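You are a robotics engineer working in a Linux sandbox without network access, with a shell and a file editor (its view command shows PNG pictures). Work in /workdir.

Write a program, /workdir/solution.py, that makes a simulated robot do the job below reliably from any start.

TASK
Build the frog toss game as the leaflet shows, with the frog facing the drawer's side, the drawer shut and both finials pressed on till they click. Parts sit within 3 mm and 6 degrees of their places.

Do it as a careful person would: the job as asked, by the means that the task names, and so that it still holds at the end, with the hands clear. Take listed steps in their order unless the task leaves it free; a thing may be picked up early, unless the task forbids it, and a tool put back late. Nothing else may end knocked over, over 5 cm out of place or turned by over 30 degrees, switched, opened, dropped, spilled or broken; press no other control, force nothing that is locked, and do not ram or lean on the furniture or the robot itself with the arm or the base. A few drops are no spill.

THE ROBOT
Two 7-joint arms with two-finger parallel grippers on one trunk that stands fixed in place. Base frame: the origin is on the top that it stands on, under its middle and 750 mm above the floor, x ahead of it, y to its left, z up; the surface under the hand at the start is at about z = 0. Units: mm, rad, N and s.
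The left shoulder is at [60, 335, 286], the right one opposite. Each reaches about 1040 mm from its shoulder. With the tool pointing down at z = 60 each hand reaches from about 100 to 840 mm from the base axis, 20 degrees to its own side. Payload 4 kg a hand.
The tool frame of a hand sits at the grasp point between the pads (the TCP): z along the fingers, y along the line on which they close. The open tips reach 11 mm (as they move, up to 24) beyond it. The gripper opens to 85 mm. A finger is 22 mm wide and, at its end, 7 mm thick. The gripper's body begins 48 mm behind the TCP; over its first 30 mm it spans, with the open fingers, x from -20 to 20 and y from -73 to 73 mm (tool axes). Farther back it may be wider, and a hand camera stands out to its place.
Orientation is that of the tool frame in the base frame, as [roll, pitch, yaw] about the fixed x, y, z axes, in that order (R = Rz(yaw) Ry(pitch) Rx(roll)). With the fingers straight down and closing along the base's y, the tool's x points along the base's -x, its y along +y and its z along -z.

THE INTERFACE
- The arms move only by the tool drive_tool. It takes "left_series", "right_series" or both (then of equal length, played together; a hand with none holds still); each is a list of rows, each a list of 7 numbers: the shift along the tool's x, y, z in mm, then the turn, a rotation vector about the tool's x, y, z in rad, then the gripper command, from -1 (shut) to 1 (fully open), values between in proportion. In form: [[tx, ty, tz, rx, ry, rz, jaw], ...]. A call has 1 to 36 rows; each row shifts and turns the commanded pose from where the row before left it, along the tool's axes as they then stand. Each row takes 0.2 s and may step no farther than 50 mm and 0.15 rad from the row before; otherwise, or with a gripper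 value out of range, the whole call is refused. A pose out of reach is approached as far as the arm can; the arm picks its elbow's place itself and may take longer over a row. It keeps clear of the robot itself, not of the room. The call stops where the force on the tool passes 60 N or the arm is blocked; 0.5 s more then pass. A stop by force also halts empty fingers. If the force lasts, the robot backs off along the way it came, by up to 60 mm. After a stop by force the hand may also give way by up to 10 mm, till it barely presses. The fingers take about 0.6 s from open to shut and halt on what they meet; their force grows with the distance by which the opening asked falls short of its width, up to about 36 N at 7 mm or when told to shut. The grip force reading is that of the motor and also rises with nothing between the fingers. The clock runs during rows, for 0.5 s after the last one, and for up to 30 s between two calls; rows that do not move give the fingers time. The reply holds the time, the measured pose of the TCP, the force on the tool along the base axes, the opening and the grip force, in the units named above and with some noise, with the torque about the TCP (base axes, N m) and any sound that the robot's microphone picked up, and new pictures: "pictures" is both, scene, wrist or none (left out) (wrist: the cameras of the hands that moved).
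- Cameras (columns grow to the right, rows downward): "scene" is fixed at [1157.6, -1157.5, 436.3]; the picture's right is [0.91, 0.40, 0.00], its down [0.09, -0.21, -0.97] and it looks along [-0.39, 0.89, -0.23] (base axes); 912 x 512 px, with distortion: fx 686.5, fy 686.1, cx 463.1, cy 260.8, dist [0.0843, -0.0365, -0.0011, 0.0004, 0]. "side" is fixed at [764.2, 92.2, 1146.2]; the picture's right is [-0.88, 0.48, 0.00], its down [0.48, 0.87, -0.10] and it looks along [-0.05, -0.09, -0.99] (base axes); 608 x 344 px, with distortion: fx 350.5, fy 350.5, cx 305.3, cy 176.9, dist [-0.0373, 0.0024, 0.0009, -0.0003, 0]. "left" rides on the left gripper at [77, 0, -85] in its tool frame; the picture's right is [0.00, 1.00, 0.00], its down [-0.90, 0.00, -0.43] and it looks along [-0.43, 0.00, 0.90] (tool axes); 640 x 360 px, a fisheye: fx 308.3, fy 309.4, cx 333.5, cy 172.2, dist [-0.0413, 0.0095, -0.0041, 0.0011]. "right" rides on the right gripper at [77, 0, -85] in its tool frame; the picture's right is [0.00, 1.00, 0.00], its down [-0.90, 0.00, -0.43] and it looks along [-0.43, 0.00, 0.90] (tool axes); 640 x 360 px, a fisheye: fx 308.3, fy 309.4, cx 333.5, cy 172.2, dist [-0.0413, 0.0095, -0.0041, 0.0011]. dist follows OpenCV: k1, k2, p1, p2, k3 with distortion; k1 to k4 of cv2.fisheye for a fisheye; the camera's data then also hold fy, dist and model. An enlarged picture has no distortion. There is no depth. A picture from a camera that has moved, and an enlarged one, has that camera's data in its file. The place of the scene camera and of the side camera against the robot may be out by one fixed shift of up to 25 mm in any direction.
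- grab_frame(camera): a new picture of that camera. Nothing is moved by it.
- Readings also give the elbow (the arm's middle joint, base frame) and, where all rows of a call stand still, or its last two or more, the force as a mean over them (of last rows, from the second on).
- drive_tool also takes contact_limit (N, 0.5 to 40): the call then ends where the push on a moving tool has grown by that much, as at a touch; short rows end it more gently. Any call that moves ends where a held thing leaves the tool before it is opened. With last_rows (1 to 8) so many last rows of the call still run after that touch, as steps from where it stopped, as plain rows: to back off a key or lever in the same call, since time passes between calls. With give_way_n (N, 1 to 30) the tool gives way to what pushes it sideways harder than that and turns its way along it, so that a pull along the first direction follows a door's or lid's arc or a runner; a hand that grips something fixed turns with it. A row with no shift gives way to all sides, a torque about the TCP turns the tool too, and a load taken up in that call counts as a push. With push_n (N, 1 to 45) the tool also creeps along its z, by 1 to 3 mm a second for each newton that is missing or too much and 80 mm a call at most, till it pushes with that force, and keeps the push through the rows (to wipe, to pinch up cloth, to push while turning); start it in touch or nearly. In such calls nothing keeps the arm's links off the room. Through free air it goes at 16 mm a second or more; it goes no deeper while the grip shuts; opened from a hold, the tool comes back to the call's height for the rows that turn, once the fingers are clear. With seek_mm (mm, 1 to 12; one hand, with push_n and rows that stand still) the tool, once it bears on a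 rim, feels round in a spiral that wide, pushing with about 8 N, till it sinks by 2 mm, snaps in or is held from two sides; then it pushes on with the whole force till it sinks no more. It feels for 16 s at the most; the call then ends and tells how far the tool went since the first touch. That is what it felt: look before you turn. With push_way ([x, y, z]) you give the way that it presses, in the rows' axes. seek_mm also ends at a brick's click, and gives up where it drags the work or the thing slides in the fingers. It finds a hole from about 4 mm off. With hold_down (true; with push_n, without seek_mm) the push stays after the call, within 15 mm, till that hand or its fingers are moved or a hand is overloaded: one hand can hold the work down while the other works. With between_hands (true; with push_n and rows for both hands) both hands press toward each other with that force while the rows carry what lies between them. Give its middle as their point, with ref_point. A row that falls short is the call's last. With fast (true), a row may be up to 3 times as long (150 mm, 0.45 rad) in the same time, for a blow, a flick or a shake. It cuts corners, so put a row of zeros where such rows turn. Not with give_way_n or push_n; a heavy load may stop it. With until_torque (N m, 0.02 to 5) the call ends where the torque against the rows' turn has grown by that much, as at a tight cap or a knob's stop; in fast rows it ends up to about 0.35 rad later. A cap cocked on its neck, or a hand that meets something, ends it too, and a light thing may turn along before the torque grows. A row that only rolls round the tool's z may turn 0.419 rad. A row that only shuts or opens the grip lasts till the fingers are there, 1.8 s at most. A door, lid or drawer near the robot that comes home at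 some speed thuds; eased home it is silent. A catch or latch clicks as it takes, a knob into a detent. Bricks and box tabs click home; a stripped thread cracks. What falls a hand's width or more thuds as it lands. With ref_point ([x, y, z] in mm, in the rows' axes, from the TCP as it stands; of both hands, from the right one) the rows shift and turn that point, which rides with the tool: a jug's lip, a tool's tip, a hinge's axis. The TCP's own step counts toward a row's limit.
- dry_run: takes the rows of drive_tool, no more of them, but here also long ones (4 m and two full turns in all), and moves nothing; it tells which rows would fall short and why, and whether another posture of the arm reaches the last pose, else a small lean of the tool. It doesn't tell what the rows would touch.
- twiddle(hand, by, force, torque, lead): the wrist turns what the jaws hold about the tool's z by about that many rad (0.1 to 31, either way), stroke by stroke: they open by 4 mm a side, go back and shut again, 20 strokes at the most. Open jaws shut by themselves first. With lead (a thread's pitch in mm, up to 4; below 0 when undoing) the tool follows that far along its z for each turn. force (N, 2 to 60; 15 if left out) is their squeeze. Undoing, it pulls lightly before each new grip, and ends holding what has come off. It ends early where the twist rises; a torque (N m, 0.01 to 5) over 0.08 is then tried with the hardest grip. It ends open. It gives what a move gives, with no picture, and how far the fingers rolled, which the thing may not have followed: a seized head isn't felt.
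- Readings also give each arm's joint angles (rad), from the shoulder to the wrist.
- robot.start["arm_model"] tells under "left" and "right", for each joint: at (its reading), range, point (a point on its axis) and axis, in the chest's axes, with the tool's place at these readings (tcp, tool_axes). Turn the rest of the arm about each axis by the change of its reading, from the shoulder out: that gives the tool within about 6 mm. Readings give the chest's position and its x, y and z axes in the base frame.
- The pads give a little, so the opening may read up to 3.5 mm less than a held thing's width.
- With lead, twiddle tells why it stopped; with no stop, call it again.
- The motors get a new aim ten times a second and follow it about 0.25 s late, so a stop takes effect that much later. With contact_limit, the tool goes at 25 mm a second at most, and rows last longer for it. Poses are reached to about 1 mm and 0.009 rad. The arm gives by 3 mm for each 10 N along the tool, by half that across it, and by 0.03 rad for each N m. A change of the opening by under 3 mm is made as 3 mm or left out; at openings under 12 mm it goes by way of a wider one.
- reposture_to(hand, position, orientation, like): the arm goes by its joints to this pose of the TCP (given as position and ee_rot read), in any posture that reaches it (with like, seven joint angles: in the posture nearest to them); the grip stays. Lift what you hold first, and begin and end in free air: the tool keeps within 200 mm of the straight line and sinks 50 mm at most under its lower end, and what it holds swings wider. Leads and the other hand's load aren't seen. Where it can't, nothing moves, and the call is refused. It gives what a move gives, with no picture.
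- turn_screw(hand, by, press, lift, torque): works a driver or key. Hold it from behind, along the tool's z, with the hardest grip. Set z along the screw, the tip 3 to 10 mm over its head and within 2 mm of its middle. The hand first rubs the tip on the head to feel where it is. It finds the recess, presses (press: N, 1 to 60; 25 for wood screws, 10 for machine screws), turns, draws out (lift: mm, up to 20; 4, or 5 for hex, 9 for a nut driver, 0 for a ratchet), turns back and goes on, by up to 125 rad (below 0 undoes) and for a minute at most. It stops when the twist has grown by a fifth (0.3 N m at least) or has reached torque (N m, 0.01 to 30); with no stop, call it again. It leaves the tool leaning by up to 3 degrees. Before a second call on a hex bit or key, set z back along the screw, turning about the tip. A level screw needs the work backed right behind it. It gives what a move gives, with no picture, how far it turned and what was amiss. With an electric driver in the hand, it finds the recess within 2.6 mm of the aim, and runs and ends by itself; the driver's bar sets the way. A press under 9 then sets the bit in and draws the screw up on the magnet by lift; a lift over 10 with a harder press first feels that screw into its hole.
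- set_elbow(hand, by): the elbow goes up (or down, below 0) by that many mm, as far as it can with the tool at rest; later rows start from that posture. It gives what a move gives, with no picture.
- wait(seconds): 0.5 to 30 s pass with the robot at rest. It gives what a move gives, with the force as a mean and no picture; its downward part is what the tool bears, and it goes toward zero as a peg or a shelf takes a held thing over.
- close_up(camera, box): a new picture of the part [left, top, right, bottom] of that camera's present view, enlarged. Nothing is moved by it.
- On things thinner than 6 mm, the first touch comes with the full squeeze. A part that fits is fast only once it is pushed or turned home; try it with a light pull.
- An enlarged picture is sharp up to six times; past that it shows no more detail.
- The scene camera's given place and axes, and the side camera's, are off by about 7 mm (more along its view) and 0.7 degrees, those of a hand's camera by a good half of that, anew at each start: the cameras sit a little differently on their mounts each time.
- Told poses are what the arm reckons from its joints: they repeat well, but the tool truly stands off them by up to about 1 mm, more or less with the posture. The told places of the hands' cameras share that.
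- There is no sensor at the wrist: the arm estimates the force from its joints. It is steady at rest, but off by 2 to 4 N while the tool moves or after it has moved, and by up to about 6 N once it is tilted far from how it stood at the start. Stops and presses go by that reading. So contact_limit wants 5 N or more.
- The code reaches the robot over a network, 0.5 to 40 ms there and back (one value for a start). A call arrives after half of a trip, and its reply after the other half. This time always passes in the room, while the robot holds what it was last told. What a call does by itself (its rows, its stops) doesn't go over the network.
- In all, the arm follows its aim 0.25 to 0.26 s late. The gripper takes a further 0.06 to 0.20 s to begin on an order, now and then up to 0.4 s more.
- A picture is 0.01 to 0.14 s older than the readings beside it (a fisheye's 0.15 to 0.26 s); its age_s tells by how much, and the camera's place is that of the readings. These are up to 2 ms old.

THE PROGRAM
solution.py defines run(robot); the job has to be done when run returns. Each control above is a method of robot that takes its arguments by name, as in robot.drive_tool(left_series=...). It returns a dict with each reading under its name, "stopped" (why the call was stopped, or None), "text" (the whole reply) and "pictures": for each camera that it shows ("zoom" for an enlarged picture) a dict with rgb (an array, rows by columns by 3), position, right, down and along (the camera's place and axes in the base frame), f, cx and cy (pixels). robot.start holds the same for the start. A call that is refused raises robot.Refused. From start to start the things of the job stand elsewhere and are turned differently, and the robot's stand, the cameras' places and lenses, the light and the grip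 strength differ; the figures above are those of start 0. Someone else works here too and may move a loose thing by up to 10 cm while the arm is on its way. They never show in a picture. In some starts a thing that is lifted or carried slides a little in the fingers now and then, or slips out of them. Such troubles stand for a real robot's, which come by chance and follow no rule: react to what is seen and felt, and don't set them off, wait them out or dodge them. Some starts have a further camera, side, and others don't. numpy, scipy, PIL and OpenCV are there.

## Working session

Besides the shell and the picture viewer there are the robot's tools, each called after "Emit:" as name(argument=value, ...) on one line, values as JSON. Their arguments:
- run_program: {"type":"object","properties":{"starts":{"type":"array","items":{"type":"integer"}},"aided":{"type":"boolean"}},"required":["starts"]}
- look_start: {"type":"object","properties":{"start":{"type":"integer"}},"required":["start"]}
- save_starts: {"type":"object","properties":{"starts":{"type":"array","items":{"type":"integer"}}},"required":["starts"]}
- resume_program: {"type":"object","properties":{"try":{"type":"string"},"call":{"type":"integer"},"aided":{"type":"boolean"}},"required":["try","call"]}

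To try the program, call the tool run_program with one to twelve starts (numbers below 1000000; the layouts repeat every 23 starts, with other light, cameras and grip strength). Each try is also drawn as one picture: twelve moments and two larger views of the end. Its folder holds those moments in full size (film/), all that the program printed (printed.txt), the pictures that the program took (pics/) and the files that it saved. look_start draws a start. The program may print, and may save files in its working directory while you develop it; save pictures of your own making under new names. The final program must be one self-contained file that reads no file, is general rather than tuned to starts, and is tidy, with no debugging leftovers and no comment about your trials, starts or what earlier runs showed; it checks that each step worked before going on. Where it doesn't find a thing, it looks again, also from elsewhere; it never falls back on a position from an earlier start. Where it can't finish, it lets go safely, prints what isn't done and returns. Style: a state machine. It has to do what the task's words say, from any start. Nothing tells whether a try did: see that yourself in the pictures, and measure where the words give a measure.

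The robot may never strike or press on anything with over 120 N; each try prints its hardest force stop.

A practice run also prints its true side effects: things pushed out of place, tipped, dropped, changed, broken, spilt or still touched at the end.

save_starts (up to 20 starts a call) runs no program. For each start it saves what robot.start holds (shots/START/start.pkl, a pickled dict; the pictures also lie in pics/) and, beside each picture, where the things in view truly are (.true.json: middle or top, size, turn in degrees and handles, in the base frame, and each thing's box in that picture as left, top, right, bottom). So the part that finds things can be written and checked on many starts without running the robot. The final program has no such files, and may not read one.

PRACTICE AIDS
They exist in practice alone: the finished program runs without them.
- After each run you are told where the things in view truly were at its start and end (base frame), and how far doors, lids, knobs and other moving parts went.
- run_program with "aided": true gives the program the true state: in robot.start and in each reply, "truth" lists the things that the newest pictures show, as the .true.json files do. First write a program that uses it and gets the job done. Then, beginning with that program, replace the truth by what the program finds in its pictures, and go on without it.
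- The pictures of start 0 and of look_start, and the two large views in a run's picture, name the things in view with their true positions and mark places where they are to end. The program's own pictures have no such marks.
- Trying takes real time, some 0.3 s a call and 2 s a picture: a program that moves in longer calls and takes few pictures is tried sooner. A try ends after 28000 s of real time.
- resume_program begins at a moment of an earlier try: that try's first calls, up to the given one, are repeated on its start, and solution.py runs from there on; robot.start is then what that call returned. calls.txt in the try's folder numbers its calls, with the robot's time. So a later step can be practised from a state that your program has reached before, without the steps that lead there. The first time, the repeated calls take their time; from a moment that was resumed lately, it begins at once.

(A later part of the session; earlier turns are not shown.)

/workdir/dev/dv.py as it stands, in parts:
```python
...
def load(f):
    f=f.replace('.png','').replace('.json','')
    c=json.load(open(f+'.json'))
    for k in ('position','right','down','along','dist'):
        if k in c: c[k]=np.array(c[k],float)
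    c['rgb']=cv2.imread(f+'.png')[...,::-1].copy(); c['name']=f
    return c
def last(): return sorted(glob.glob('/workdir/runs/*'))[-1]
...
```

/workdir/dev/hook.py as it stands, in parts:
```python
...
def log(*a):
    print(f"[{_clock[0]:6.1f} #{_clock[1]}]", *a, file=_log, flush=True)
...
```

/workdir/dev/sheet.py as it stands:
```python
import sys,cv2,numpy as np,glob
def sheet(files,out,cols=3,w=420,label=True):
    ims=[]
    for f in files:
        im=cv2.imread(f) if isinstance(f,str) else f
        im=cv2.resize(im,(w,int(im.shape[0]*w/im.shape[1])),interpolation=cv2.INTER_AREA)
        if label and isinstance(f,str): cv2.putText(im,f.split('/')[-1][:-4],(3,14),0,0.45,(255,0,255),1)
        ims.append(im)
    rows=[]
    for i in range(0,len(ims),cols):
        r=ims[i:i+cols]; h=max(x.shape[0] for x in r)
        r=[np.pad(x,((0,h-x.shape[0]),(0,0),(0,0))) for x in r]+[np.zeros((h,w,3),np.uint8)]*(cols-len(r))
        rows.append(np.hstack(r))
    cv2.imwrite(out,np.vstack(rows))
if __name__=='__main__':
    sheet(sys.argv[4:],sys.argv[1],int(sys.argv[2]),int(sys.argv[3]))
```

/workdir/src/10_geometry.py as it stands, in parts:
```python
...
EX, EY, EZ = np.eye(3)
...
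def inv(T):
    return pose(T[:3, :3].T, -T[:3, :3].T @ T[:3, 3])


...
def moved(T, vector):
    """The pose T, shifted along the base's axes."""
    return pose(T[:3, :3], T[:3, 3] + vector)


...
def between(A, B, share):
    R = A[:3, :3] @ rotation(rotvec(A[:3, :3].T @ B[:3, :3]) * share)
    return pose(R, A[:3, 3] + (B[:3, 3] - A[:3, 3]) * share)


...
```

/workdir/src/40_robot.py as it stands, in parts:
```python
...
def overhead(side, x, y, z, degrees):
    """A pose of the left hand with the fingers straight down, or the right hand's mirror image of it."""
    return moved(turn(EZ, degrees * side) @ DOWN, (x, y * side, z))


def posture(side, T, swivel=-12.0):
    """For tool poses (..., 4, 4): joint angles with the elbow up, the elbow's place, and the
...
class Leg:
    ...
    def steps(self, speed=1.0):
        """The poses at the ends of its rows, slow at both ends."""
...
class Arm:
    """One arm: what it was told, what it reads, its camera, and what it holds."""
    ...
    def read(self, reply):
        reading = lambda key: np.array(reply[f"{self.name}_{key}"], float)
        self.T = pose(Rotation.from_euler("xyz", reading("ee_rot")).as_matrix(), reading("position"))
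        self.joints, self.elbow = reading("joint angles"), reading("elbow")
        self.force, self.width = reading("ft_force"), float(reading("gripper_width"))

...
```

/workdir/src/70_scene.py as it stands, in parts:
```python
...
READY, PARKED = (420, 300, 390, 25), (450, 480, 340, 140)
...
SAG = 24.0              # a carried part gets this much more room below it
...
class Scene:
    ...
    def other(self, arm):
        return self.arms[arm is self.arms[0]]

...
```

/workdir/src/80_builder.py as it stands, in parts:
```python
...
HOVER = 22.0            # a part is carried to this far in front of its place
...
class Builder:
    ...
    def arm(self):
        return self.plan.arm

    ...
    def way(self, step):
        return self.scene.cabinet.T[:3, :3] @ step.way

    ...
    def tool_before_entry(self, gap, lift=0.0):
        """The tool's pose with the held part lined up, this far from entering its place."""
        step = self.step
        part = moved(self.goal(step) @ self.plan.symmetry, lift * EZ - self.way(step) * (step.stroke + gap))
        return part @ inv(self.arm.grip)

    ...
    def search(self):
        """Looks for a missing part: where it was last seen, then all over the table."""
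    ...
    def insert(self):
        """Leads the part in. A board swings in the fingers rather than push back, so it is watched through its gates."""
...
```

View /workdir/runs/027_start31/film.png

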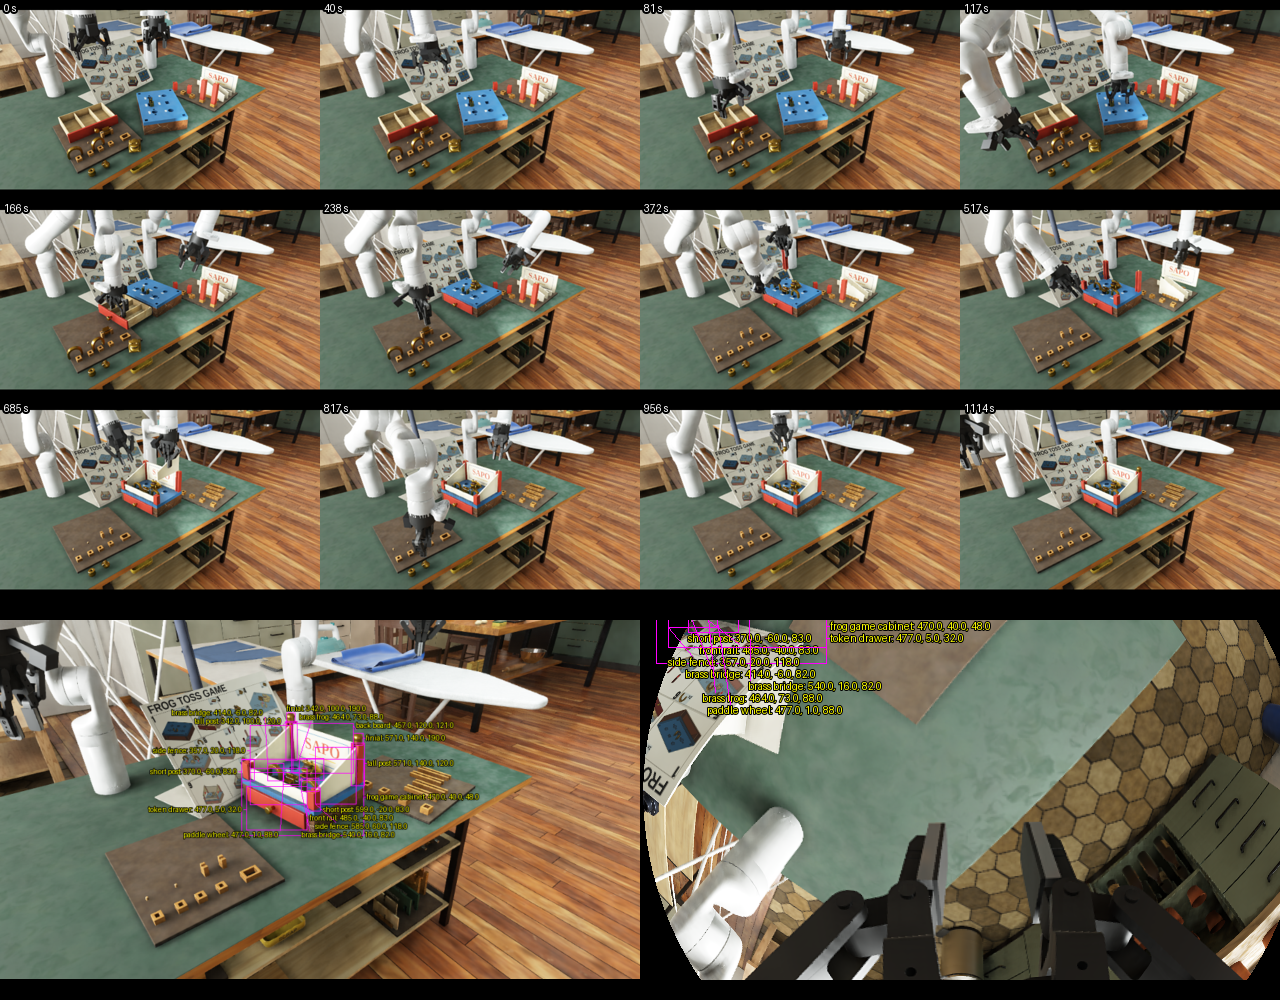

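```bash
cd /workdir; cat > dev/elb.py <<'E'
import re,sys,glob,numpy as np
tot=0;big=[]
for f in sorted(sum((glob.glob(f'/workdir/runs/{p}*/log.txt') for p in sys.argv[1:]),[])):
    state='';last={}
    for l in open(f):
        if 'STATE' in l: state=l.split('STATE')[1].strip()
        m=re.search(r'#(\d+)\] resettle (\w+) .* q \[(.*)\] elbow \[(.*)\]',l)
        if m:
            q=np.array(m[3].split(),float); e=np.array(m[4].split(),float); tot+=1
            if np.linalg.norm(e)>90 and (m[2] not in last or np.linalg.norm(last[m[2]][1])<=90): print(f.split('/')[-2][4:],m[1],m[2][0],state,'q',q,'e',e,'| before',last.get(m[2],(None,))[0])
            big.append(np.linalg.norm(e)); last[m[2]]=(q,e)
print(tot,np.percentile(big,[50,90,95,99,100]).round())
E
python3 dev/elb.py 026 027 | sed -E 's/ +/ /g; s/\[ /[/g' | cut -c1-190; sed -n 508,512p runs/027_start31/calls.txt | cut -c1-400
```

```text
start1 18 r survey drawer q [1.27 0.52 1.45 1.87 -0.64 1.27 0.16] e [-4. 118. -43.] | before None
start1 50 r survey drawer q [0.09 0.85 0.87 1.46 -1.03 1.32 1.29] e [42. 78. -38.] | before [0.34 0.99 0.77 0.83 -0.64 1.49 1.76]
start1 59 r survey drawer q [0.29 0.66 0.96 2.05 -1.37 0.85 1.27] e [43. 81. -35.] | before [0.59 0.78 0.83 1.49 -0.58 1.13 1.83]
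start1 68 r survey drawer q [0.07 0.66 0.94 2.17 -1.34 0.89 1.43] e [56. 70. -33.] | before [0.5 0.56 0.87 1.89 -0.52 0.95 1.96]
start1 86 r survey drawer q [0.12 0.77 0.89 2.11 -1.61 0.76 1.25] e [52. 86. -40.] | before [-0.05 1.04 0.89 0.9 -0.81 1.44 1.4 ]
start1 102 r shift_cabinet drawer q [1.33 0.85 1.17 1.59 -0.82 1.26 -0.2 ] e [-65. 116. -70.] | before [0.97 0.65 0.49 1.53 -0.34 1.04 2.19]
start1 112 r approach drawer q [0.74 0.75 1.08 1.89 -0.8 1.01 0.7 ] e [10. 119. -53.] | before [1.96 0.27 1.06 1.92 -0.17 1.04 0.67]
start1 160 r carry frog q [1.38 0.94 1.38 1.71 -1.17 1.34 -1.5 ] e [-70. 158. -110.] | before [0.47 1.1 0.96 0.85 -0.79 1.65 0.2 ]
start1 189 r carry wheel q [1.32 0.82 1.17 1.71 -0.82 1.18 -0.1 ] e [-61. 120. -68.] | before [0.57 0.69 0.69 1.69 -0.51 0.88 1.87]
start1 271 l approach tall post q [0.51 0.93 1. 1.08 -0.9 1.55 -1.11] e [7. -90. -45.] | before [0.38 0.94 0.4 1.26 -0.83 1.35 1.14]
start1 312 l carry tall post q [0.97 0.9 1.1 1.16 -0.78 1.49 -1.4 ] e [-30. -101. -55.] | before [0.65 0.71 0.78 1.36 -0.5 1.26 0.24]
start1 342 r carry short post q [0.33 0.85 0.83 1.59 -0.8 1.6 1.17] e [19. 85. -36.] | before [0.08 1.15 0.68 0.75 -1.08 1.85 0.73]
start1 384 r look_again short post q [0.53 0.85 0.86 1.52 -0.52 1.21 1.34] e [3. 90. -38.] | before [0.42 0.43 0.99 2.31 -0.86 0.69 1.43]
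start1 416 l approach back board q [0.6 0.99 1.57 1.7 -1.16 1.44 -1.94] e [93. -173. -141.] | before [0.88 0.53 0.3 1.9 -0.27 0.34 2.48]
start1 455 l carry front rail q [1.48 0.7 0.93 1.55 -0.59 1.2 -0.26] e [-60. -60. -33.] | before [0.47 0.67 0.89 1.84 -0.65 0.96 0.81]
start1 509 l approach side fence q [0.48 0.82 0.87 1.42 -0.65 1.19 0.56] e [9. -84. -35.] | before [1.38 0.52 0.56 1.6 -0.09 1.23 0.92]
start1 546 r approach finial q [0.2 1.1 1.02 1.06 -0.88 1.39 -0.52] e [30. 95. -59.] | before [-0.02 0.96 0.55 0.79 -0.91 1.93 0.72]
start11 59 r survey drawer q [0.73 0.84 1.07 1.77 -0.98 0.81 -0.96] e [4. 126. -61.] | before [0.11 0.93 0.79 1.11 -0.63 1.33 0.01]
start11 326 l approach short post q [0.88 0.66 1.05 1.92 -0.49 0.9 -1.2 ] e [-4. -101. -39.] | before [0.88 0.39 0.33 1.63 0.02 1.23 0.98]
start11 514 r approach finial q [0.38 1.06 0.98 1.11 -0.99 1.45 -0.92] e [12. 96. -53.] | before [0.17 0.82 0.53 1.05 -0.91 1.78 0.72]
start11 553 r approach finial q [0.13 0.99 0.97 1.33 -0.9 1.4 -0.49] e [45. 96. -55.] | before [1.04 0.43 0.73 1.5 -0.26 1.46 0.26]
start12 130 r carry drawer q [0.99 0.69 0.96 2.22 -0.9 0.71 -1.13] e [-22. 96. -38.] | before [0.44 0.58 0.58 1.88 -0.43 0.81 0.34]
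start12 189 r approach wheel q [0.69 0.83 0.97 1.62 -0.71 1.06 -1.14] e [-1. 105. -47.] | before [0.66 0.42 0.07 1.85 -0.44 0.67 1.11]
start12 403 l put_down short post q [-0.07 0.77 0.93 2.01 -1.03 0.93 -0.73] e [71. -74. -43.] | before [0.61 0.52 0.44 1.97 -0.23 0.89 0.35]
start12 418 l approach short post q [0.47 1.05 1.16 1.67 -0.47 1.13 -1.61] e [37. -150. -96.] | before [0.86 0.41 0.79 2.37 0.13 0.38 -0.47]
start12 522 l carry front rail q [0.81 0.53 -0.22 1.62 0.12 1.01 -0.89] e [74. 54. 3.] | before [-0.07 0.51 0.04 1.87 -0.07 0.77 0.17]
start12 550 l carry side fence q [0.58 0.37 -0.55 1.61 0.3 1.35 0.55] e [97. 65. -2.] | before [0.06 0.84 -0.05 1.13 0.02 1.35 -0.1 ]
start12 587 l carry side fence q [0.44 0.74 -0.42 0.97 0.28 1.49 0.95] e [56. 74. -6.] | before [0.01 0.68 -0.02 1.42 0.02 1.03 -0.03]
start12 613 r approach finial q [0.48 0.82 0.93 1.61 -0.72 1.08 0.03] e [16. 97. -42.] | before [0.02 0.89 0.49 0.95 -0.84 1.85 0.74]
start12 643 r approach finial q [-0.24 1.13 0.85 1.11 -1.1 1.73 -0.46] e [51. 68. -43.] | before [1.56 0.64 0.97 1.31 -0.52 1.45 -0.79]
start12 678 l inspect None q [0.61 0.24 -0.54 1.46 0.18 1.5 0.98] e [82. 49. 0.] | before [0.25 0.81 -0.1 0.68 0. 1.76 0.35]
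start16 18 r survey drawer q [1.33 0.46 1.38 1.7 -0.46 1.36 0.37] e [-14. 96. -31.] | before None
start16 50 r survey drawer q [0.37 0.75 0.99 1.95 -1.19 1.04 1.12] e [39. 101. -46.] | before [0.24 1.05 0.84 0.88 -0.76 1.49 1.46]
start16 89 r approach drawer q [0.57 0.64 0.97 2. -0.7 0.88 0.79] e [18. 87. -33.] | before [-0.18 1.16 0.95 0.8 -0.87 1.91 0.1 ]
start16 137 r carry frog q [1.4 0.76 1.13 1.75 -0.74 1.15 -0.2 ] e [-64. 106. -58.] | before [0.91 0.73 0.64 1.7 0.01 0.66 1.89]
start16 186 r approach bridge q [0.46 1.01 1.27 1.45 -0.97 1.4 -0.76] e [49. 142. -97.] | before [1.03 0.62 0.69 1.57 -0.44 1.1 1.15]
start16 215 r approach bridge q [-0.05 1.14 1.04 0.82 -0.99 1.68 -0.52] e [39. 72. -50.] | before [1.01 0.52 0.72 1.71 -0.37 1.05 1.2 ]
start16 257 r carry tall post q [0.14 0.94 0.86 1.3 -0.73 1.78 1.16] e [32. 81. -39.] | before [0.38 0.37 1.09 1.47 -0.33 1.5 1.41]
start16 518 r approach finial q [0.41 1.05 0.93 1.1 -0.78 1.28 0.3 ] e [6. 90. -47.] | before [1.4 0.32 1.05 1.75 -0.25 1.38 0.32]
start16 566 r inspect None q [1.06 0.49 1.25 1.36 -0.48 1.68 -0.27] e [-3. 88. -28.] | before [0.9 0.42 1.28 1.64 -0.52 1.61 -0.18]
start21 225 r carry bridge q [0.47 0.59 -0.23 1.61 0.18 0.99 0.46] e [54. -76. 3.] | before [-0. 0.98 0.11 0.87 -0.05 1.49 0.15]
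start21 278 r carry bridge q [0.56 0.81 -0.33 1.19 0.25 1.18 0.33] e [66. -72. -3.] | before [-0.45 0.5 0.04 1.84 -0.03 0.81 0.51]
start21 579 r approach finial q [-0.59 1.17 -0.53 0.75 0.1 1.5 1.91] e [-38. -87. -14.] | before [0.72 0.28 -0.06 1.62 0.01 1.38 -0.07]
start21 616 r inspect None q [-0.89 0.34 -0.75 1.44 0.23 1.45 0.85] e [-40. -117. -5.] | before [0.99 0.72 0.11 0.92 -0.08 1.51 -1.77]
start22 276 r carry bridge q [0.14 0.58 -0.41 1.86 -0.49 0.46 1.35] e [55. -117. -3.] | before [0.6 0.63 -0.02 1.58 -0.15 0.81 0.89]
start22 327 l approach tall post q [0.69 0.75 0.95 1.41 -0.79 1.34 -1.21] e [-3. -88. -36.] | before [1.18 0.61 0.24 1.24 -0.14 1.31 0.8 ]
start22 385 l approach short post q [0.34 0.87 1.06 1.59 -0.92 1.33 -0.59] e [46. -112. -60.] | before [0.48 1.13 0.48 0.79 -0.89 1.66 0.32]
start22 608 r approach finial q [0.64 1.23 1.25 1.65 -0.46 1.08 -1.46] e [8. 176. -135.] | before [0.91 0.53 0.88 2.27 -0.06 0.35 -0.41]
start22 648 r inspect None q [0.98 0.57 1.54 1.68 -0.69 1.52 -2.16] e [41. 130. -54.] | before [0.71 0.81 0.9 0.59 -0.72 1.94 -1.17]
start28 10 l survey drawer q [1.07 0.79 1.28 1.41 -0.84 1.49 -0.01] e [-20. -130. -68.] | before None
start28 16 l survey drawer q [0.47 0.45 1.31 1.48 -0.43 1.54 1.52] e [52. -70. -27.] | before [1.8 0.38 1.11 2.07 -0.83 0.52 0.98]
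start28 41 l survey drawer q [0.82 0.69 1.11 2.1 -1.07 1.08 0.98] e [8. -117. -50.] | before [1.19 0.4 0.96 1.8 -0.35 1.13 1.91]
start28 44 r survey drawer q [-0.27 0.56 -0.25 1.51 0.11 1.03 1.37] e [-11. -92. 2.] | before [-0.43 0.26 -0.08 1.45 0.02 1.43 1.05]
start28 109 l recover drawer q [0.74 0.53 1.71 1.46 -0.53 1.74 -0.33] e [87. -109. -52.] | before [0.87 0.13 0.94 1.5 -0.11 1.57 2.77]
start28 138 l shift_cabinet drawer q [0.94 0.71 0.99 1.33 -0.68 1.48 0.73] e [-19. -84. -34.] | before [1.25 0.79 0.74 1.37 -0.55 1.18 1.28]
start28 252 r carry bridge q [-0.32 0.49 -0.35 2.12 -0.84 0.64 2.13] e [-7. -120. 1.] | before [0.19 0.92 0.73 1.12 -0.59 1.29 -1.13]
start28 371 r carry short post q [0.93 0.67 1.08 1.83 -0.7 1.08 -1.32] e [-9. 105. -43.] | before [0.9 0.82 0.29 1.19 -0.23 1.16 0.74]
start28 420 l approach back board q [0.61 0.84 1.1 1.41 -0.75 1.34 0.44] e [16. -114. -57.] | before [0.95 0.77 0.67 1.26 -0.46 1.28 1.47]
start28 448 l approach front rail q [0.79 0.79 1.06 1.76 -0.79 1.09 0.47] e [-1. -118. -53.] | before [1.42 0.56 0.75 1.47 -0.4 1.26 1.12]
start28 478 l approach side fence q [0.64 0.94 1.02 1.23 -0.78 1.37 0.24] e [-2. -102. -52.] | before [0.99 0.79 0.64 1.23 -0.46 1.26 1.38]
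start28 515 l approach side fence q [0.68 0.98 1.02 1.18 -0.81 1.38 0.17] e [-10. -101. -54.] | before [1.34 0.98 1.02 0.86 -0.79 1.6 -0.46]
start28 550 r approach finial q [0.19 0.97 0.96 1.31 -0.82 1.35 -0.3 ] e [38. 96. -52.] | before [0. 0.72 0.49 1.23 -0.76 1.77 0.94]
start28 580 r approach finial q [0.07 1.07 1.02 1.13 -0.87 1.34 -0.92] e [47. 93. -60.] | before [1.13 0.15 0.71 1.86 -0.07 1.3 0.23]
start4 300 l approach tall post q [0.56 0.83 1.06 1.33 -0.89 1.47 -1.02] e [16. -104. -50.] | before [1.25 0.49 0.48 1.49 -0.22 1.23 0.83]
start4 328 l approach short post q [0.2 0.8 1.09 1.74 -0.86 1.27 -0.38] e [70. -101. -59.] | before [1.12 0.22 0.55 1.9 0.04 1.16 0.98]
start25 268 l approach tall post q [0.53 0.92 1.1 1.18 -0.96 1.55 -1.09] e [15. -106. -58.] | before [0.36 1.03 0.69 0.78 -0.85 1.77 0.52]
start25 281 r carry tall post q [-0.09 0.62 -0.23 1.7 -0.45 1.09 0.17] e [6. -98. 2.] | before [-0.48 0.26 -0.14 1.45 0.04 1.43 1.03]
start25 298 l approach tall post q [0.71 0.73 0.94 1.43 -0.61 1.28 0.27] e [-3. -85. -33.] | before [1.22 0.31 0.61 1.8 -0.01 1.14 1.29]
start25 337 r carry short post q [-0.39 0.53 -0.2 1.97 -0.42 1.03 0.56] e [-25. -94. 4.] | before [-0.18 1.17 -0.23 0.6 -0.37 1.7 0.46]
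start25 384 l approach back board q [0.58 0.85 1.44 1.78 -1.04 1.26 -2.03] e [80. -153. -102.] | before [0.72 0.92 -0.06 0.82 0.05 1.4 2.72]
start25 477 r carry side fence q [-0.39 0.44 -0.26 1.64 -0.45 1.39 0.5 ] e [-21. -88. 3.] | before [-0.56 0.42 -0.11 1.93 -0.51 1.13 0.48]
start25 547 r carry finial q [0.77 0.65 -0.41 1.13 0.24 1.4 0.65] e [82. -53. -5.] | before [0.18 0.81 0.2 1.29 -0.17 1.06 -0.59]
start25 572 r press_finial finial q [0.77 0.63 -0.4 1.11 0.23 1.43 0.63] e [80. -52. -4.] | before [0.78 0.62 -0.4 1.03 0.23 1.52 0.64]
start25 623 l inspect None q [-0.13 0.68 -0.4 1. -0.14 1.82 2.37] e [8. 90. -5.] | before [-0.06 0.23 -0.43 1.51 0. 1.5 2.29]
start26 59 r survey drawer q [0.7 0.71 0.97 1.93 -0.91 0.67 -0.93] e [5. 98. -39.] | before [0.09 0.83 0.72 1.29 -0.55 1.21 0.06]
start26 71 r survey drawer q [0.61 0.82 0.88 1.48 -0.67 1.15 -0.87] e [-1. 88. -36.] | before [1.08 0.72 0.73 1.96 -0.34 0.23 -0.1 ]
start26 119 r carry drawer q [0.93 0.77 0.98 2.03 -1.09 0.93 -1.03] e [-21. 110. -48.] | before [0.52 0.81 0.67 1.47 -0.5 1.21 0.25]
start26 179 r approach wheel q [0.66 0.89 0.9 1.42 -0.73 1.17 -1.23] e [-8. 93. -41.] | before [0.68 0.66 0.52 2.02 -1.66 1.02 -0.73]
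start26 290 r look_again bridge q [0. 0.47 -0.17 2.35 -0.87 0.19 0.47] e [12. -96. 5.] | before [0.93 0.47 0.18 2.14 0.21 0.5 0.84]
start26 339 r approach bridge q [1.44 1.3 1.35 1.53 -0.57 1.32 -1.58] e [-123. 131. -154.] | before [0.48 0.96 0.74 1.21 -0.68 1.67 -0.09]
start26 389 l approach tall post q [0.46 1.01 1.18 1.03 -1.05 1.66 -1.05] e [20. -107. -66.] | before [0.44 0.58 0.96 2.17 -1.18 1.18 0.63]
start26 418 l approach tall post q [0.64 0.8 0.99 1.32 -0.67 1.36 0.42] e [3. -95. -42.] | before [1.18 0.32 0.74 1.81 -0.05 1.14 1.32]
start26 474 l search short post q [1.14 0.6 1.03 1.64 -0.54 1.22 -0.01] e [-26. -81. -30.] | before [1.16 0.67 0.95 1.51 -0.52 1.38 0.05]
start26 522 l carry short post q [0. 0.89 -0.51 1.23 -0.36 1. 1.61] e [35. 125. -13.] | before [0.06 1.06 0.15 0.99 -0.41 1.68 -0.38]
start26 626 l release side fence q [0.57 0.42 -0.29 1.73 0.28 1.13 0.77] e [68. 70. 2.] | before [0.52 0.32 -0.33 1.57 0.24 1.38 0.85]
start26 695 r approach finial q [0.64 0.97 1. 1.47 -0.5 1.03 -1.24] e [-2. 117. -61.] | before [1.23 0.78 0.62 0.91 -0.41 1.56 -0.9 ]
start26 707 l carry finial q [0.52 0.26 -0.35 2.02 0.85 0.86 0.31] e [70. 69. 3.] | before [-0.29 0.26 0.11 1.45 -0.03 1.44 1.1 ]
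start26 742 l inspect None q [0.23 0.34 -0.88 1.41 0.4 1.53 1.33] e [105. 84. -8.] | before [-0.05 0.83 -0.61 0.63 0.22 1.67 1.07]
start29 135 r release drawer q [1.06 0.74 0.89 1.73 -0.66 1. -1.48] e [-33. 81. -34.] | before [0.8 0.74 0.82 1.93 -0.74 0.81 -1.14]
start29 144 r shut_drawer drawer q [1.02 0.71 0.89 1.77 -0.66 0.99 -1.43] e [-29. 80. -33.] | before [0.92 0.67 0.9 1.85 -0.66 0.94 -1.27]
start29 156 r put_down frog q [0.93 0.72 0.9 1.9 -0.61 0.86 -1.3 ] e [-22. 87. -34.] | before [0.23 1.03 0.32 0.82 -0.34 1.25 0.61]
start29 325 r put_down bridge q [-0.14 0.64 -0.46 1.87 0.41 0.72 1.02] e [27. -140. -6.] | before [0.18 0.73 -0.07 1.49 0.46 0.8 0.24]
start29 350 r put_down bridge q [-0.51 0.76 -0.29 1.95 -0.69 0.78 -0.73] e [-38. -119. -1.] | before [1.11 1.08 0.62 1.46 0.16 1.28 -2.28]
start29 359 r look_again bridge q [0.61 0.42 -0.3 2.24 0.72 0.64 -0.89] e [83. -73. 2.] | before [0.02 0.36 -0.18 1.94 0.08 0.85 -0.77]
start29 459 r carry short post q [-0.38 0.85 -0.47 1.39 -0.09 1.34 0.47] e [-14. -132. -11.] | before [-0.17 1.18 -0.46 0.64 -0.18 1.61 0.33]
start29 476 l approach short post q [0.93 0.82 1.07 1.66 -0.62 1.03 -0.88] e [-20. -119. -57.] | before [1.14 0.54 0.34 1.58 -0.2 1.04 0.83]
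start29 505 l approach back board q [0.61 0.87 1.42 1.72 -1.04 1.26 -2.13] e [70. -155. -102.] | before [1.07 0.89 0.83 1.13 -0.56 1.19 -0.35]
start29 515 r carry back board q [-0.27 0.78 -0.43 0.98 -0.24 1.63 0.01] e [-6. -94. -6.] | before [-0.36 1.19 -0.43 0.66 -0.16 1.68 0.51]
start29 607 r carry side fence q [-0.01 0.41 -0.87 1.52 0.47 1.25 1.58] e [91. -119. -12.] | before [-0.66 0.28 -0.39 1.44 0.11 1.44 0.96]
start29 668 r put_down finial q [-0.5 0.89 -0.34 1.74 -0.5 1.03 -0.72] e [-37. -128. -5.] | before [0.08 0.73 0.36 1.59 -0.01 0.96 -1.92]
start29 719 r press_finial finial q [0.52 0.96 -0.71 0.59 0.62 1.58 -0.39] e [64. -63. -20.] | before [0.53 0.94 -0.76 0.53 0.65 1.67 -0.37]
start29 732 l inspect None q [-0.09 0.27 -0.44 1.46 0.03 1.52 2.3 ] e [21. 89. 1.] | before [1.03 0.22 0.16 1.48 -0.03 1.45 1.09]
start31 73 r survey drawer q [0.57 0.7 0.98 1.63 -0.62 1.13 -0.27] e [16. 92. -37.] | before [0.47 0.95 0.76 1.04 -0.6 1.4 -0.01]
start31 100 l shift_cabinet drawer q [1.14 0.74 0.91 1.58 -0.63 1.14 -0.26] e [-40. -77. -34.] | before [0.8 0.98 0.67 0.91 -0.56 1.4 0.18]
start31 116 r carry drawer q [0.85 0.86 0.94 1.77 -0.83 0.97 -0.96] e [-22. 107. -49.] | before [0.49 0.63 0.65 1.81 -0.5 0.86 0.39]
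start31 157 r carry frog q [1.29 1.07 1.07 0.95 -0.55 1.62 -1.89] e [-65. 68. -56.] | before [0.25 1.21 0.69 0.46 -0.67 1.63 -0.51]
start31 204 r approach bridge q [0.3 0.93 0.96 1.28 -0.75 1.31 -1.09] e [27. 94. -48.] | before [0.98 0.67 0.56 1.44 -0.39 1.13 -0.19]
start31 234 r approach bridge q [0.44 0.91 0.9 1.28 -0.69 1.27 -0.92] e [11. 89. -41.] | before [1.12 0.55 0.6 1.61 -0.35 1.08 -0.26]
start31 346 l approach short post q [0.94 0.67 0.99 1.82 -0.66 1.01 -0.81] e [-16. -93. -37.] | before [1.11 0.56 0.34 1.54 -0.21 1.06 0.69]
start31 510 r recover finial q [0.77 1.3 1.33 1.48 -0.37 1.28 -0.97] e [-20. 171. -147.] | before [0.24 1.09 0.6 0.81 -0.43 1.31 1.12]
start31 575 r put_down finial q [0.92 1.44 1.3 1.76 -0.44 0.96 -1.52] e [-63. 192. -183.] | before [0.09 1.16 0.32 0.56 -0.23 1.48 0.89]
start31 611 r look_again finial q [0.87 0.81 0.88 1.98 -0.29 0.57 -0.67] e [-22. 98. -42.] | before [0.09 1.27 0.97 0.77 -0.58 1.68 -1.58]
start31 622 r put_down finial q [0.75 0.91 1.04 1.78 -0.49 1.1 -1.11] e [-5. 130. -66.] | before [0.15 1.09 0.42 1.15 0.11 1.55 0.68]
start31 676 r approach finial q [0.84 1.38 0.99 1.2 0.07 0.89 -1.7 ] e [-57. 106. -78.] | before [1.95 0.62 0.86 1.53 0.13 1.1 -1.56]
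start31 709 r carry finial q [0.18 1.06 -0.61 0.76 -0.36 1.36 1.58] e [41. -94. -19.] | before [-0.61 0.68 0.41 1.98 -1.01 1.02 -0.64]
start32 162 r carry drawer q [0.83 0.89 0.85 1.61 -0.77 1.01 -1.13] e [-25. 92. -41.] | before [0.51 0.67 0.57 1.69 -0.44 0.91 0.24]
start32 216 r approach frog q [1.23 1.03 0.97 1.41 -0.25 1.32 -0.34] e [-71. 89. -60.] | before [0.02 0.37 0.32 2.39 -1.07 0.47 1.12]
start32 248 r approach wheel q [0.63 1.04 1.04 1.2 -0.82 1.43 -1.22] e [-6. 109. -61.] | before [0.86 0.76 0.31 1.18 -0.35 1.18 1.22]
start32 258 l carry wheel q [0.21 0.94 0.83 1.31 -0.99 1.69 0.78] e [23. -80. -36.] | before [0.14 1.05 0.84 0.78 -0.87 1.88 0.81]
start32 313 r recover bridge q [1.04 0.73 1.38 1.95 -0.63 1.06 -0.98] e [8. 153. -76.] | before [0.13 1.19 0.65 0.5 -0.58 1.67 0.28]
start32 350 r look_again bridge q [1.68 0.65 1.6 2.13 -0.52 1.03 -1.71] e [-54. 155. -76.] | before [0.29 0.61 1.01 1.61 -0.74 1.48 -0.67]
start32 359 r look_again bridge q [0.46 0.91 1.07 1.27 -0.78 1.42 -1.76] e [23. 107. -57.] | before [0.37 1.13 1.06 0.71 -0.65 1.83 -1.87]
start32 380 r put_down bridge q [-0.66 1.23 0.55 2.33 -1.45 1.7 -2.74] e [78. 58. -34.] | before [-0.45 1.17 0.52 2.38 -1.63 1.72 -2.84]
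start32 422 l approach tall post q [0.46 0.97 1.2 1.17 -1.01 1.64 -0.84] e [30. -117. -72.] | before [0.15 0.98 0.78 1. -0.94 1.74 0.84]
start32 489 r survey tall post q [-0.53 0.17 -0.73 1.45 0.11 1.56 2.5 ] e [7. -93. 0.] | before [0.08 0.92 -0.25 1.09 -0.29 1.45 0.21]
start32 496 l survey tall post q [1.14 0.59 1.56 1.99 -0.64 1.22 0.07] e [26. -143. -61.] | before [0.75 0.12 0.78 1.5 -0.08 1.55 2.74]
start37 43 r survey drawer q [-0.15 0.6 -0.27 1.43 0.17 1.13 1.59] e [0. -94. 1.] | before [-0.38 0.26 -0.01 1.45 0. 1.43 1.07]
start37 49 r survey drawer q [-0.56 0.56 -0.21 1.9 -0.53 0.37 0.6 ] e [-40. -90. 3.] | before [-0.15 1.12 -0.13 0.46 0.03 1.54 1.18]
start37 259 l approach tall post q [0.46 0.96 1.02 1. -0.91 1.62 -0.86] e [9. -89. -47.] | before [0.5 0.5 0.85 2.25 -1.2 1.04 0.57]
start37 298 l carry tall post q [0.88 0.94 1.21 1.06 -0.86 1.61 -1.32] e [-19. -110. -65.] | before [0.61 0.73 0.85 1.36 -0.56 1.29 0.61]
start37 345 l approach short post q [0.74 0.79 1.15 1.74 -0.79 1.15 0.09] e [13. -128. -62.] | before [1.33 0.53 0.66 1.69 -0.38 1.04 1.2 ]
start37 375 l approach back board q [0.4 0.99 1.39 1.45 -1.15 1.45 -1.8 ] e [76. -142. -108.] | before [0.85 0.97 0.59 0.8 -0.49 1.48 1.31]
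start40 102 r shift_cabinet drawer q [0.58 0.67 -0.26 1.45 0.18 1.04 2.1 ] e [63. -71. 1.] | before [0.96 0.8 0.48 1.23 -0.36 1.19 -0.17]
start40 306 l carry tall post q [0.89 0.83 1.01 1.13 -0.68 1.5 -1.4 ] e [-22. -88. -42.] | before [0.53 0.69 0.69 1.36 -0.46 1.25 0.24]
start40 362 r put_down short post q [1.28 0.95 1.26 1.96 -0.67 0.98 -1.3 ] e [-66. 158. -104.] | before [1.44 1.23 0.84 0.83 -0.17 0.99 -0.12]
start40 377 r approach short post q [0.05 0.83 0.8 2.01 -1.07 1.41 -0.14] e [46. 79. -36.] | before [1.22 0.62 0.91 1.69 -0.47 1.1 -0.54]
start40 404 l approach back board q [0.51 0.87 1.39 1.68 -1.04 1.29 -2.02] e [78. -145. -98.] | before [0.14 1.31 0.28 0.51 -0.91 1.72 0.99]
start40 530 r approach finial q [0.44 0.89 1.02 1.54 -0.79 1.17 0.17] e [26. 112. -56.] | before [0.03 0.98 0.56 0.75 -0.95 1.94 0.65]
start40 567 r recover finial q [1.01 0.85 0.97 1.14 -0.63 1.29 -0.2 ] e [-33. 80. -39.] | before [0.42 0.81 0.71 1.5 -0.73 0.92 0.89]
start40 573 r search finial q [1.62 0.55 1.44 1.83 -0.57 1.12 -0.97] e [-48. 113. -47.] | before [0.93 0.79 0.97 1.11 -0.63 1.52 -0.34]
start40 631 r put_down finial q [0.86 0.7 1.03 2.09 -0.92 0.93 -0.57] e [-6. 107. -44.] | before [0.61 0.99 0.79 1.19 -0.89 1.32 -0.36]
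start40 646 r approach finial q [1.39 1.08 0.98 1.69 -0.16 1.12 -1.81] e [-97. 93. -74.] | before [0.59 0.82 0.31 1.18 -0.18 1.58 -0.05]
start40 692 l inspect None q [-0.26 0.25 -0.64 1.52 0.06 1.5 2.27] e [26. 103. -1.] | before [0.85 0.18 -0.1 1.51 0.03 1.45 0.99]
start41 139 r carry drawer q [0.97 0.82 1.05 1.99 -0.92 0.92 -0.99] e [-24. 125. -60.] | before [0.4 0.63 0.67 1.82 -0.5 0.87 0.62]
start41 180 r carry frog q [1.27 0.79 1.04 1.52 -0.89 1.23 -1.64] e [-54. 93. -48.] | before [0.53 0.89 0.73 1.22 -0.58 1.31 -0.04]
start41 234 r put_down bridge q [0.59 0.68 0.9 2.07 -0.93 0.9 -0.67] e [10. 87. -32.] | before [0.29 1.18 0.95 0.76 -0.96 1.58 -1.89]
start41 243 r look_again bridge q [0.35 0.56 1.05 2.25 -1.2 1. -0.96] e [44. 74. -30.] | before [0.83 0.58 0.93 1.87 -0.56 0.98 -0.58]
start41 257 r put_down bridge q [1.34 1.3 1.4 1.83 -0.64 1.11 -1.38] e [-108. 175. -183.] | before [1.04 0.97 0.52 1.65 0.27 1.15 0.79]
start41 300 r approach bridge q [0.26 1.1 0.96 0.97 -0.81 1.41 -0.53] e [16. 83. -47.] | before [1.34 0.61 0.89 1.65 -0.51 1.15 -0.31]
start41 317 r look_again bridge q [-0.09 0.71 0.93 1.93 -0.74 1.09 0.63] e [67. 65. -37.] | before [0.38 0.49 0.81 1.95 -0.46 0.89 0.87]
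start41 323 r approach bridge q [0.68 1.54 1.51 1.2 -0.66 1.74 -1.77] e [-28. 154. -179.] | before [-0.06 0.93 0.76 1.31 -0.47 1.44 0.81]
start41 371 r look_again bridge q [0.39 1.03 1.07 0.86 -0.79 1.71 -1.04] e [12. 85. -49.] | before [0.45 1.24 1.06 0.62 -0.71 1.76 -1.11]
start41 405 r recover bridge q [0.64 1.36 1.43 1.18 -0.41 1.76 -1.29] e [-6. 150. -144.] | before [0.31 1.17 0.77 0.86 -0.33 1.65 0.86]
start41 524 r recover bridge q [0.63 1.36 1.24 1.2 -0.3 1.68 -1.74] e [-20. 139. -115.] | before [0.21 1.15 0.49 0.81 -0.09 1.67 0.75]
start41 559 r look_again bridge q [0.07 0.6 1.05 1.67 -0.66 1.19 -1.87] e [61. 64. -32.] | before [0.78 0.36 1.18 1.92 -0.38 1.1 -2.21]
start41 621 l approach tall post q [0.44 1.03 1.09 0.9 -1.03 1.63 -1.31] e [10. -90. -53.] | before [0.25 0.86 0.7 1.24 -0.87 1.59 0.91]
start41 660 l carry tall post q [0.87 0.77 0.98 1.24 -0.62 1.44 -0.02] e [-16. -85. -37.] | before [0.5 0.78 0.6 1.15 -0.42 1.33 1.59]
start41 662 r carry tall post q [-0.03 0.26 -0.46 2.35 -1.11 0.29 -0.45] e [38. -105. 3.] | before [-0.41 0.26 -0.05 1.45 0.01 1.44 1.05]
start41 689 l carry short post q [1.51 0.7 0.99 1.6 -0.62 1.18 -0.47] e [-65. -67. -37.] | before [0.49 0.96 0.56 1. -0.47 1.29 1.67]
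start41 738 l approach back board q [0.7 0.89 1.52 1.9 -1.25 1.17 -2.01] e [80. -174. -120.] | before [0.82 0.95 0.58 0.84 -0.46 1.46 1.1 ]
start41 874 r carry side fence q [0.4 0.23 -0.5 1.72 0.3 0.99 0.64] e [70. -69. 2.] | before [-0.15 0.74 -0.2 1.07 -0.34 1.68 0.49]
start42 79 r survey drawer q [-1.19 0.63 -0.7 2.33 -1.28 -0.15 1.26] e [-116. -154. -20.] | before [-0.02 0.47 0.24 1.92 -0.16 0.77 1.38]
start42 114 l survey drawer q [0.5 0.65 0.96 1.7 -0.58 1.11 -0.54] e [21. -82. -31.] | before [0.22 1.05 0.75 0.76 -0.66 1.69 -0.69]
start42 208 r search frog q [0.58 0.95 1.29 1.29 -0.9 1.52 -0.42] e [31. 134. -86.] | before [0.37 0.11 0.33 1.48 -0.04 1.56 2.67]
start42 220 r search frog q [0.7 1.13 0.99 0.87 -0.66 1.53 0.79] e [-21. 79. -47.] | before [0.22 1.16 1.02 0.64 -0.9 1.65 0.17]
start42 224 l search frog q [0.75 0.75 1.28 1.54 -0.72 1.4 -0.01] e [27. -131. -65.] | before [0.38 0.11 0.35 1.48 -0.04 1.56 2.67]
start42 254 l search frog q [1.99 0.65 1.34 1.97 -0.68 0.84 0.38] e [-105. -85. -58.] | before [0.81 1.06 1.1 0.73 -1.03 1.91 -0.68]
start42 263 r search frog q [0.3 0.66 1.15 1.36 -0.69 1.47 1.25] e [55. 86. -42.] | before [0.44 0.42 1.24 1.48 -0.39 1.52 1.48]
start42 342 l search frog q [1.17 0.56 1.27 2.13 -0.51 0.77 0.93] e [-11. -109. -42.] | before [1.29 0.42 1.36 2.33 -0.38 0.58 1.01]
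start42 387 r search frog q [0.56 0.9 1.19 1.29 -0.82 1.46 -0.46] e [25. 121. -70.] | before [0.34 0.11 0.3 1.48 -0.03 1.56 2.67]
start42 402 l search frog q [0.81 0.58 1.53 1.88 -0.61 1.29 -0.11] e [65. -124. -57.] | before [0.54 0.11 0.54 1.49 -0.06 1.56 2.7 ]
start42 416 l search frog q [0.83 0.58 1.42 2.37 -1.03 0.86 -0.43] e [49. -120. -52.] | before [1.13 0.44 1. 2.41 -0.53 0.3 0.83]
start42 431 l search frog q [1.9 0.55 1.53 2.08 -0.68 1. -1.1 ] e [-75. -111. -52.] | before [1.15 0.58 1.04 1.28 -0.49 1.55 -0.14]
start42 446 r search frog q [0.23 0.76 1. 1.43 -0.69 1.4 1.01] e [44. 85. -40.] | before [0.79 0.37 1.03 1.79 -0.4 1.16 1.21]
start42 452 r search frog q [0.76 0.49 1.46 2.09 -0.73 1.06 0.44] e [56. 96. -39.] | before [0.37 0.98 0.87 0.8 -0.48 1.74 1.11]
start42 479 l put_down frog q [1.28 1.38 0.79 1.02 -2.31 0.93 1.9 ] e [-70. -42. -42.] | before [0.55 1.35 0.64 0.79 -1.8 1.19 -0.59]
start42 490 r look_again frog q [-0.27 0.8 1.11 1.9 -0.92 1.2 1.17] e [114. 60. -62.] | before [0.37 0.48 1.13 1.81 -0.47 1.16 1.41]
start42 523 r approach wheel q [0.77 1.02 1.26 1.51 -0.93 1.29 -0.99] e [2. 153. -100.] | before [1.08 0.79 0.64 1.19 -0.41 1.33 0.93]
start42 531 l carry wheel q [0.52 0.61 1.58 1.48 -0.61 1.65 1.71] e [97. -105. -61.] | before [1.29 0.4 1.25 2.4 -1.12 0.68 2.73]
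start42 592 r carry bridge q [1.23 0.83 1.07 1.46 -0.69 1.13 -0.27] e [-53. 100. -55.] | before [0.2 1.11 0.85 0.76 -0.76 1.51 0.3 ]
start42 640 l approach tall post q [0.69 0.82 1.01 1.3 -0.7 1.38 0.34] e [-1. -97. -45.] | before [1.29 0.35 0.76 1.77 -0.09 1.18 1.23]
start42 696 l approach short post q [0.66 0.74 1.04 1.77 -0.62 1.22 0.59] e [14. -108. -47.] | before [1.32 0.53 0.63 1.68 -0.35 1.04 1.18]
start42 752 l approach front rail q [0.46 0.7 0.92 1.81 -0.68 0.99 0.78] e [20. -86. -33.] | before [0.92 0.74 0.95 1.26 -0.56 1.59 0.16]
start42 813 l approach side fence q [0.53 0.86 0.9 1.35 -0.68 1.25 0.46] e [4. -89. -39.] | before [1.29 0.48 0.6 1.68 -0.13 1.16 1.07]
start42 859 r carry finial q [1.45 0.75 1. 1.17 -0.62 1.52 -0.72] e [-59. 62. -36.] | before [0.35 0.8 0.7 1.49 -0.54 1.06 1.38]
start42 878 r approach finial q [-0.21 1.12 0.9 1.22 -1.12 1.71 -0.45] e [59. 77. -51.] | before [1.43 0.75 0.99 1.13 -0.6 1.55 -0.74]
start43 90 r approach drawer q [1.15 0.98 1.4 1.85 -1.04 1.28 -1. ] e [-32. 184. -125.] | before [0.08 0.34 0.64 2.24 -0.84 0.56 0.31]
start43 126 r shift_cabinet drawer q [1.21 0.83 0.95 1.43 -0.69 1.24 -0.18] e [-52. 82. -43.] | before [0.84 0.74 0.22 1.28 -0.17 1.13 2.31]
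start43 134 r approach drawer q [0.63 0.74 0.95 1.79 -0.72 0.99 0.56] e [7. 96. -39.] | before [1.8 0.3 0.85 1.86 -0.14 0.97 0.42]
start43 202 r approach wheel q [0.7 1.09 1.22 1.25 -0.94 1.47 -1.19] e [-5. 133. -90.] | before [0.27 1.14 0.65 0.7 -0.93 1.88 0.52]
start43 243 r carry bridge q [1.36 0.68 1.02 1.68 -0.63 1.15 -0.15] e [-52. 82. -38.] | before [0.42 0.89 0.81 1.27 -0.66 1.25 0.82]
start43 273 r carry bridge q [1.19 0.8 1.02 1.47 -0.69 1.08 -0.09] e [-48. 92. -47.] | before [0.23 1.11 0.89 0.76 -0.78 1.53 0.17]
start43 291 l approach tall post q [0.44 0.85 0.94 1.2 -0.83 1.47 -1.1 ] e [13. -86. -39.] | before [0.25 0.9 0.44 1.31 -0.81 1.44 0.42]
start43 319 l search tall post q [0.15 0.28 -0.36 1.87 0.12 1.01 2.3 ] e [40. 90. 3.] | before [0.1 0.38 -0.27 1.61 0.11 1.17 2.25]
start43 409 l approach short post q [0.91 0.61 0.98 1.9 -0.61 0.96 -1.61] e [-9. -85. -30.] | before [-0.23 0.71 -0.13 1.48 -0.83 1.23 2.09]
start43 436 l approach short post q [0.71 0.8 0.85 1.66 -0.9 1. -1.61] e [-10. -87. -34.] | before [1. 0.52 0.12 1.51 -0.06 1.12 0.69]
start43 482 l approach short post q [-0.05 0.84 0.9 1.48 -0.68 1.17 -1.29] e [56. -72. -39.] | before [0.32 0.32 0.48 2.23 0.18 0.41 0.17]
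start43 511 l approach back board q [0.36 0.64 1.01 1.79 -0.96 0.87 -2.08] e [39. -83. -35.] | before [0.76 0.97 0.38 0.75 -0.31 1.47 -0.5 ]
start46 118 r carry drawer q [0.89 0.74 0.91 2.04 -1.05 0.87 -1.06] e [-19. 95. -38.] | before [0.48 0.81 0.6 1.45 -0.46 1.2 0.19]
start46 159 r carry frog q [1.17 0.97 0.99 1.07 -0.77 1.45 -2.07] e [-53. 75. -48.] | before [0.46 1.01 0.62 0.87 -0.52 1.38 -0.02]
start46 305 l carry tall post q [0.75 0.87 0.99 1.04 -0.69 1.54 -1.34] e [-12. -84. -40.] | before [0.44 0.78 0.68 1.18 -0.48 1.34 0.23]
start46 363 l carry short post q [0.93 1.04 1.03 0.88 -0.83 1.55 -1.61] e [-35. -76. -46.] | before [0.56 0.63 0.76 1.76 -0.52 0.97 0.33]
start46 508 r approach finial q [0.54 0.88 0.9 1.45 -0.7 1.14 -1.46] e [4. 94. -42.] | before [1.01 0.18 0.18 2.05 0.87 0.55 1.23]
2830 [41. 115. 146. 227. 323.]
508 749.4 s dry_run
509 755.1 s drive_tool
510 757.8 s drive_tool
511 757.8 s dry_run
512 759.3 s drive_tool
```

```bash
cd /workdir; cat dev/mkL.py | head -30; cat > dev/el2.py <<'E'
import sys; sys.path.insert(0,'/workdir/dev')
from mkL import *
import dv
dv.log=lambda *a:None
Arm.can_follow=lambda s,l:True
data=[]
for run in sorted(glob.glob('/workdir/runs/027_*')):
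    lines=open(run+'/log.txt').read().split('\n')
    for f in sorted(glob.glob(run+'/states/*_carry.pkl')+glob.glob(run+'/states/*_put_down.pkl')):
        b=state(f); n=int(os.path.basename(f)[:4]); arm=b.arm; q0=arm.joints.copy()
        if f.endswith('carry.pkl'):
            hover=[b.tool_before_entry(HOVER,l) for l in (SAG,SAG/2,0)]; goal=next((T for T in hover if posture(arm.side,T)[2]>0.03),hover[-1])
        else: goal=moved(b.plan.target@inv(arm.grip),(20+SAG)*EZ)
        for l in lines:
            m=re.search(r'#(\d+)\] resettle (\w+) .* q \[(.*)\] elbow \[(.*)\]',l)
            if m and int(m[1])>n:
                if m[2]==arm.name: break
                b.scene.other(arm).T=overhead(-arm.side,*PARKED); b.scene.other(arm).elbow=posture(-arm.side,b.scene.other(arm).T)[1]
        q1=np.array(m[3].split(),float)
        legs=b.scene.way(arm,goal)
        if legs: data.append((arm.side,np.array([arm.aim]+[T for l in legs for T in l.steps()]),q0,q1,f[18:]))
pickle.dump(data,open('/workdir/view/elbow.pkl','wb')); print(len(data))
E
python3 dev/el2.py 2>&1 | tail -3
```

```text
"""saves the world after the first survey of runs as view/L{layout}.pkl"""
from dv import *
import dv
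class U(pickle.Unpickler):
    def persistent_load(s,p): return None if p[0]=='robot' else SHAPES[p[1]] if p[0]=='shape' else dv.__dict__[p[1]]
def state(f): return U(open(f,'rb')).load()[0]
if __name__=='__main__':
  for st in RUNS:
    f=f'/workdir/view/L{st}.pkl'
    if not os.path.exists(f):
        L=pickle.load(open(f'/workdir/view/w{st}.pkl','rb'))[0]+[(n,T,None) for n,T in pickle.load(open(f'/workdir/view/p{st}.pkl','rb'))]; pickle.dump(L,open(f,'wb'))
  for r in sorted(glob.glob('/workdir/runs/*')):
    fs=sorted(glob.glob(r+'/states/*_choose.pkl')); st=int(r.split('start')[1])%23; f=f'/workdir/view/L{st}.pkl'
    if not fs or (os.path.exists(f) and len(pickle.load(open(f,'rb')))==20): continue
    try: s=state(fs[0]).scene
    except Exception as e: print(r,e); continue
    if s.built: continue
    L=[(b.name,b.T,b.shape.high) for b in [s.table]+s.things]; print(r,len(L)); pickle.dump(L,open(f,'wb'))
203
```

```bash
cd /workdir; cat > dev/el3.py <<'E'
import sys; sys.path.insert(0,'/workdir/dev')
from dv import *
data=pickle.load(open('/workdir/view/elbow.pkl','rb'))
PSI=np.arange(-90,70,1.0)
def wrap(a): return (a+np.pi)%(2*np.pi)-np.pi
tab=[]
for side,P,q0,q1,tag in data:
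    P=np.array([between(A,B,s) for A,B in zip(P,P[1:]) for s in (0,)]+[P[-1]])
    Q=np.stack([posture(side,P,p)[0] for p in PSI],1)
    i0=np.abs(wrap(Q[0]-q0)).sum(1).argmin(); i1=np.abs(wrap(Q[-1]-q1)).sum(1).argmin()
    if np.abs(wrap(Q[-1,i1]-q1)).max()<0.25: tab.append((Q,i0,i1,tag))
print(len(tab))
from scipy.interpolate import interp1d
def predict(Q,i0,w,k7=0,k0=0,psi0=0):
    x=float(i0); out=[]
    def at(Qk,x):
        i=int(np.clip(x,0,len(PSI)-2)); d=wrap(Qk[i+1]-Qk[i]); return Qk[i]+d*(x-i),d
    for k in range(1,len(Q)):
        qa,na=at(Q[k-1],x); qb,nb=at(Q[k],x); n=(na+nb)/2; dq=wrap(qb-qa)
        x-= (w*n*dq).sum()/(w*n*n).sum()
        x-= k7*np.sign(qb[6])*max(abs(qb[6])-2,0)*n[6]/(n*n).sum() + k0*(PSI[0]+x-psi0)
        x=np.clip(x,0,len(PSI)-1)
    return x
def err(**k): return np.array([predict(Q,i0,**k)-i1 for Q,i0,i1,_ in tab])
print('const',np.std([PSI[t[2]] for t in tab]),'stay',np.std([t[2]-t[1] for t in tab]))
e=err(w=np.ones(7)); print('pinv',e.mean(),e.std(),np.percentile(np.abs(e),[50,90,100]))
for k0 in (0.005,0.01,0.02):
  for psi0 in (0,-12):
    e=err(w=np.ones(7),k0=k0,psi0=psi0); print(k0,psi0,e.mean().round(1),e.std().round(1),np.percentile(np.abs(e),[50,90,100]).round(1))
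E
python3 dev/el3.py
```

```text
169
const 19.595624914971964 stay 19.248310616089775
pinv -0.32782523877623587 2.252840323767459 [ 0.57  1.81 20.11]
0.005 0 2.0 2.3 [ 2.1  4.5 14.6]
0.005 -12 0.9 2.2 [ 1.1  3.4 13. ]
0.01 0 4.1 3.3 [ 3.8  8.1 14.6]
0.01 -12 1.9 3.0 [ 1.9  5.9 11.5]
0.02 0 7.5 5.5 [ 7.3 14.3 23.9]
0.02 -12 3.6 5.0 [ 3.5 10.2 18.4]
```

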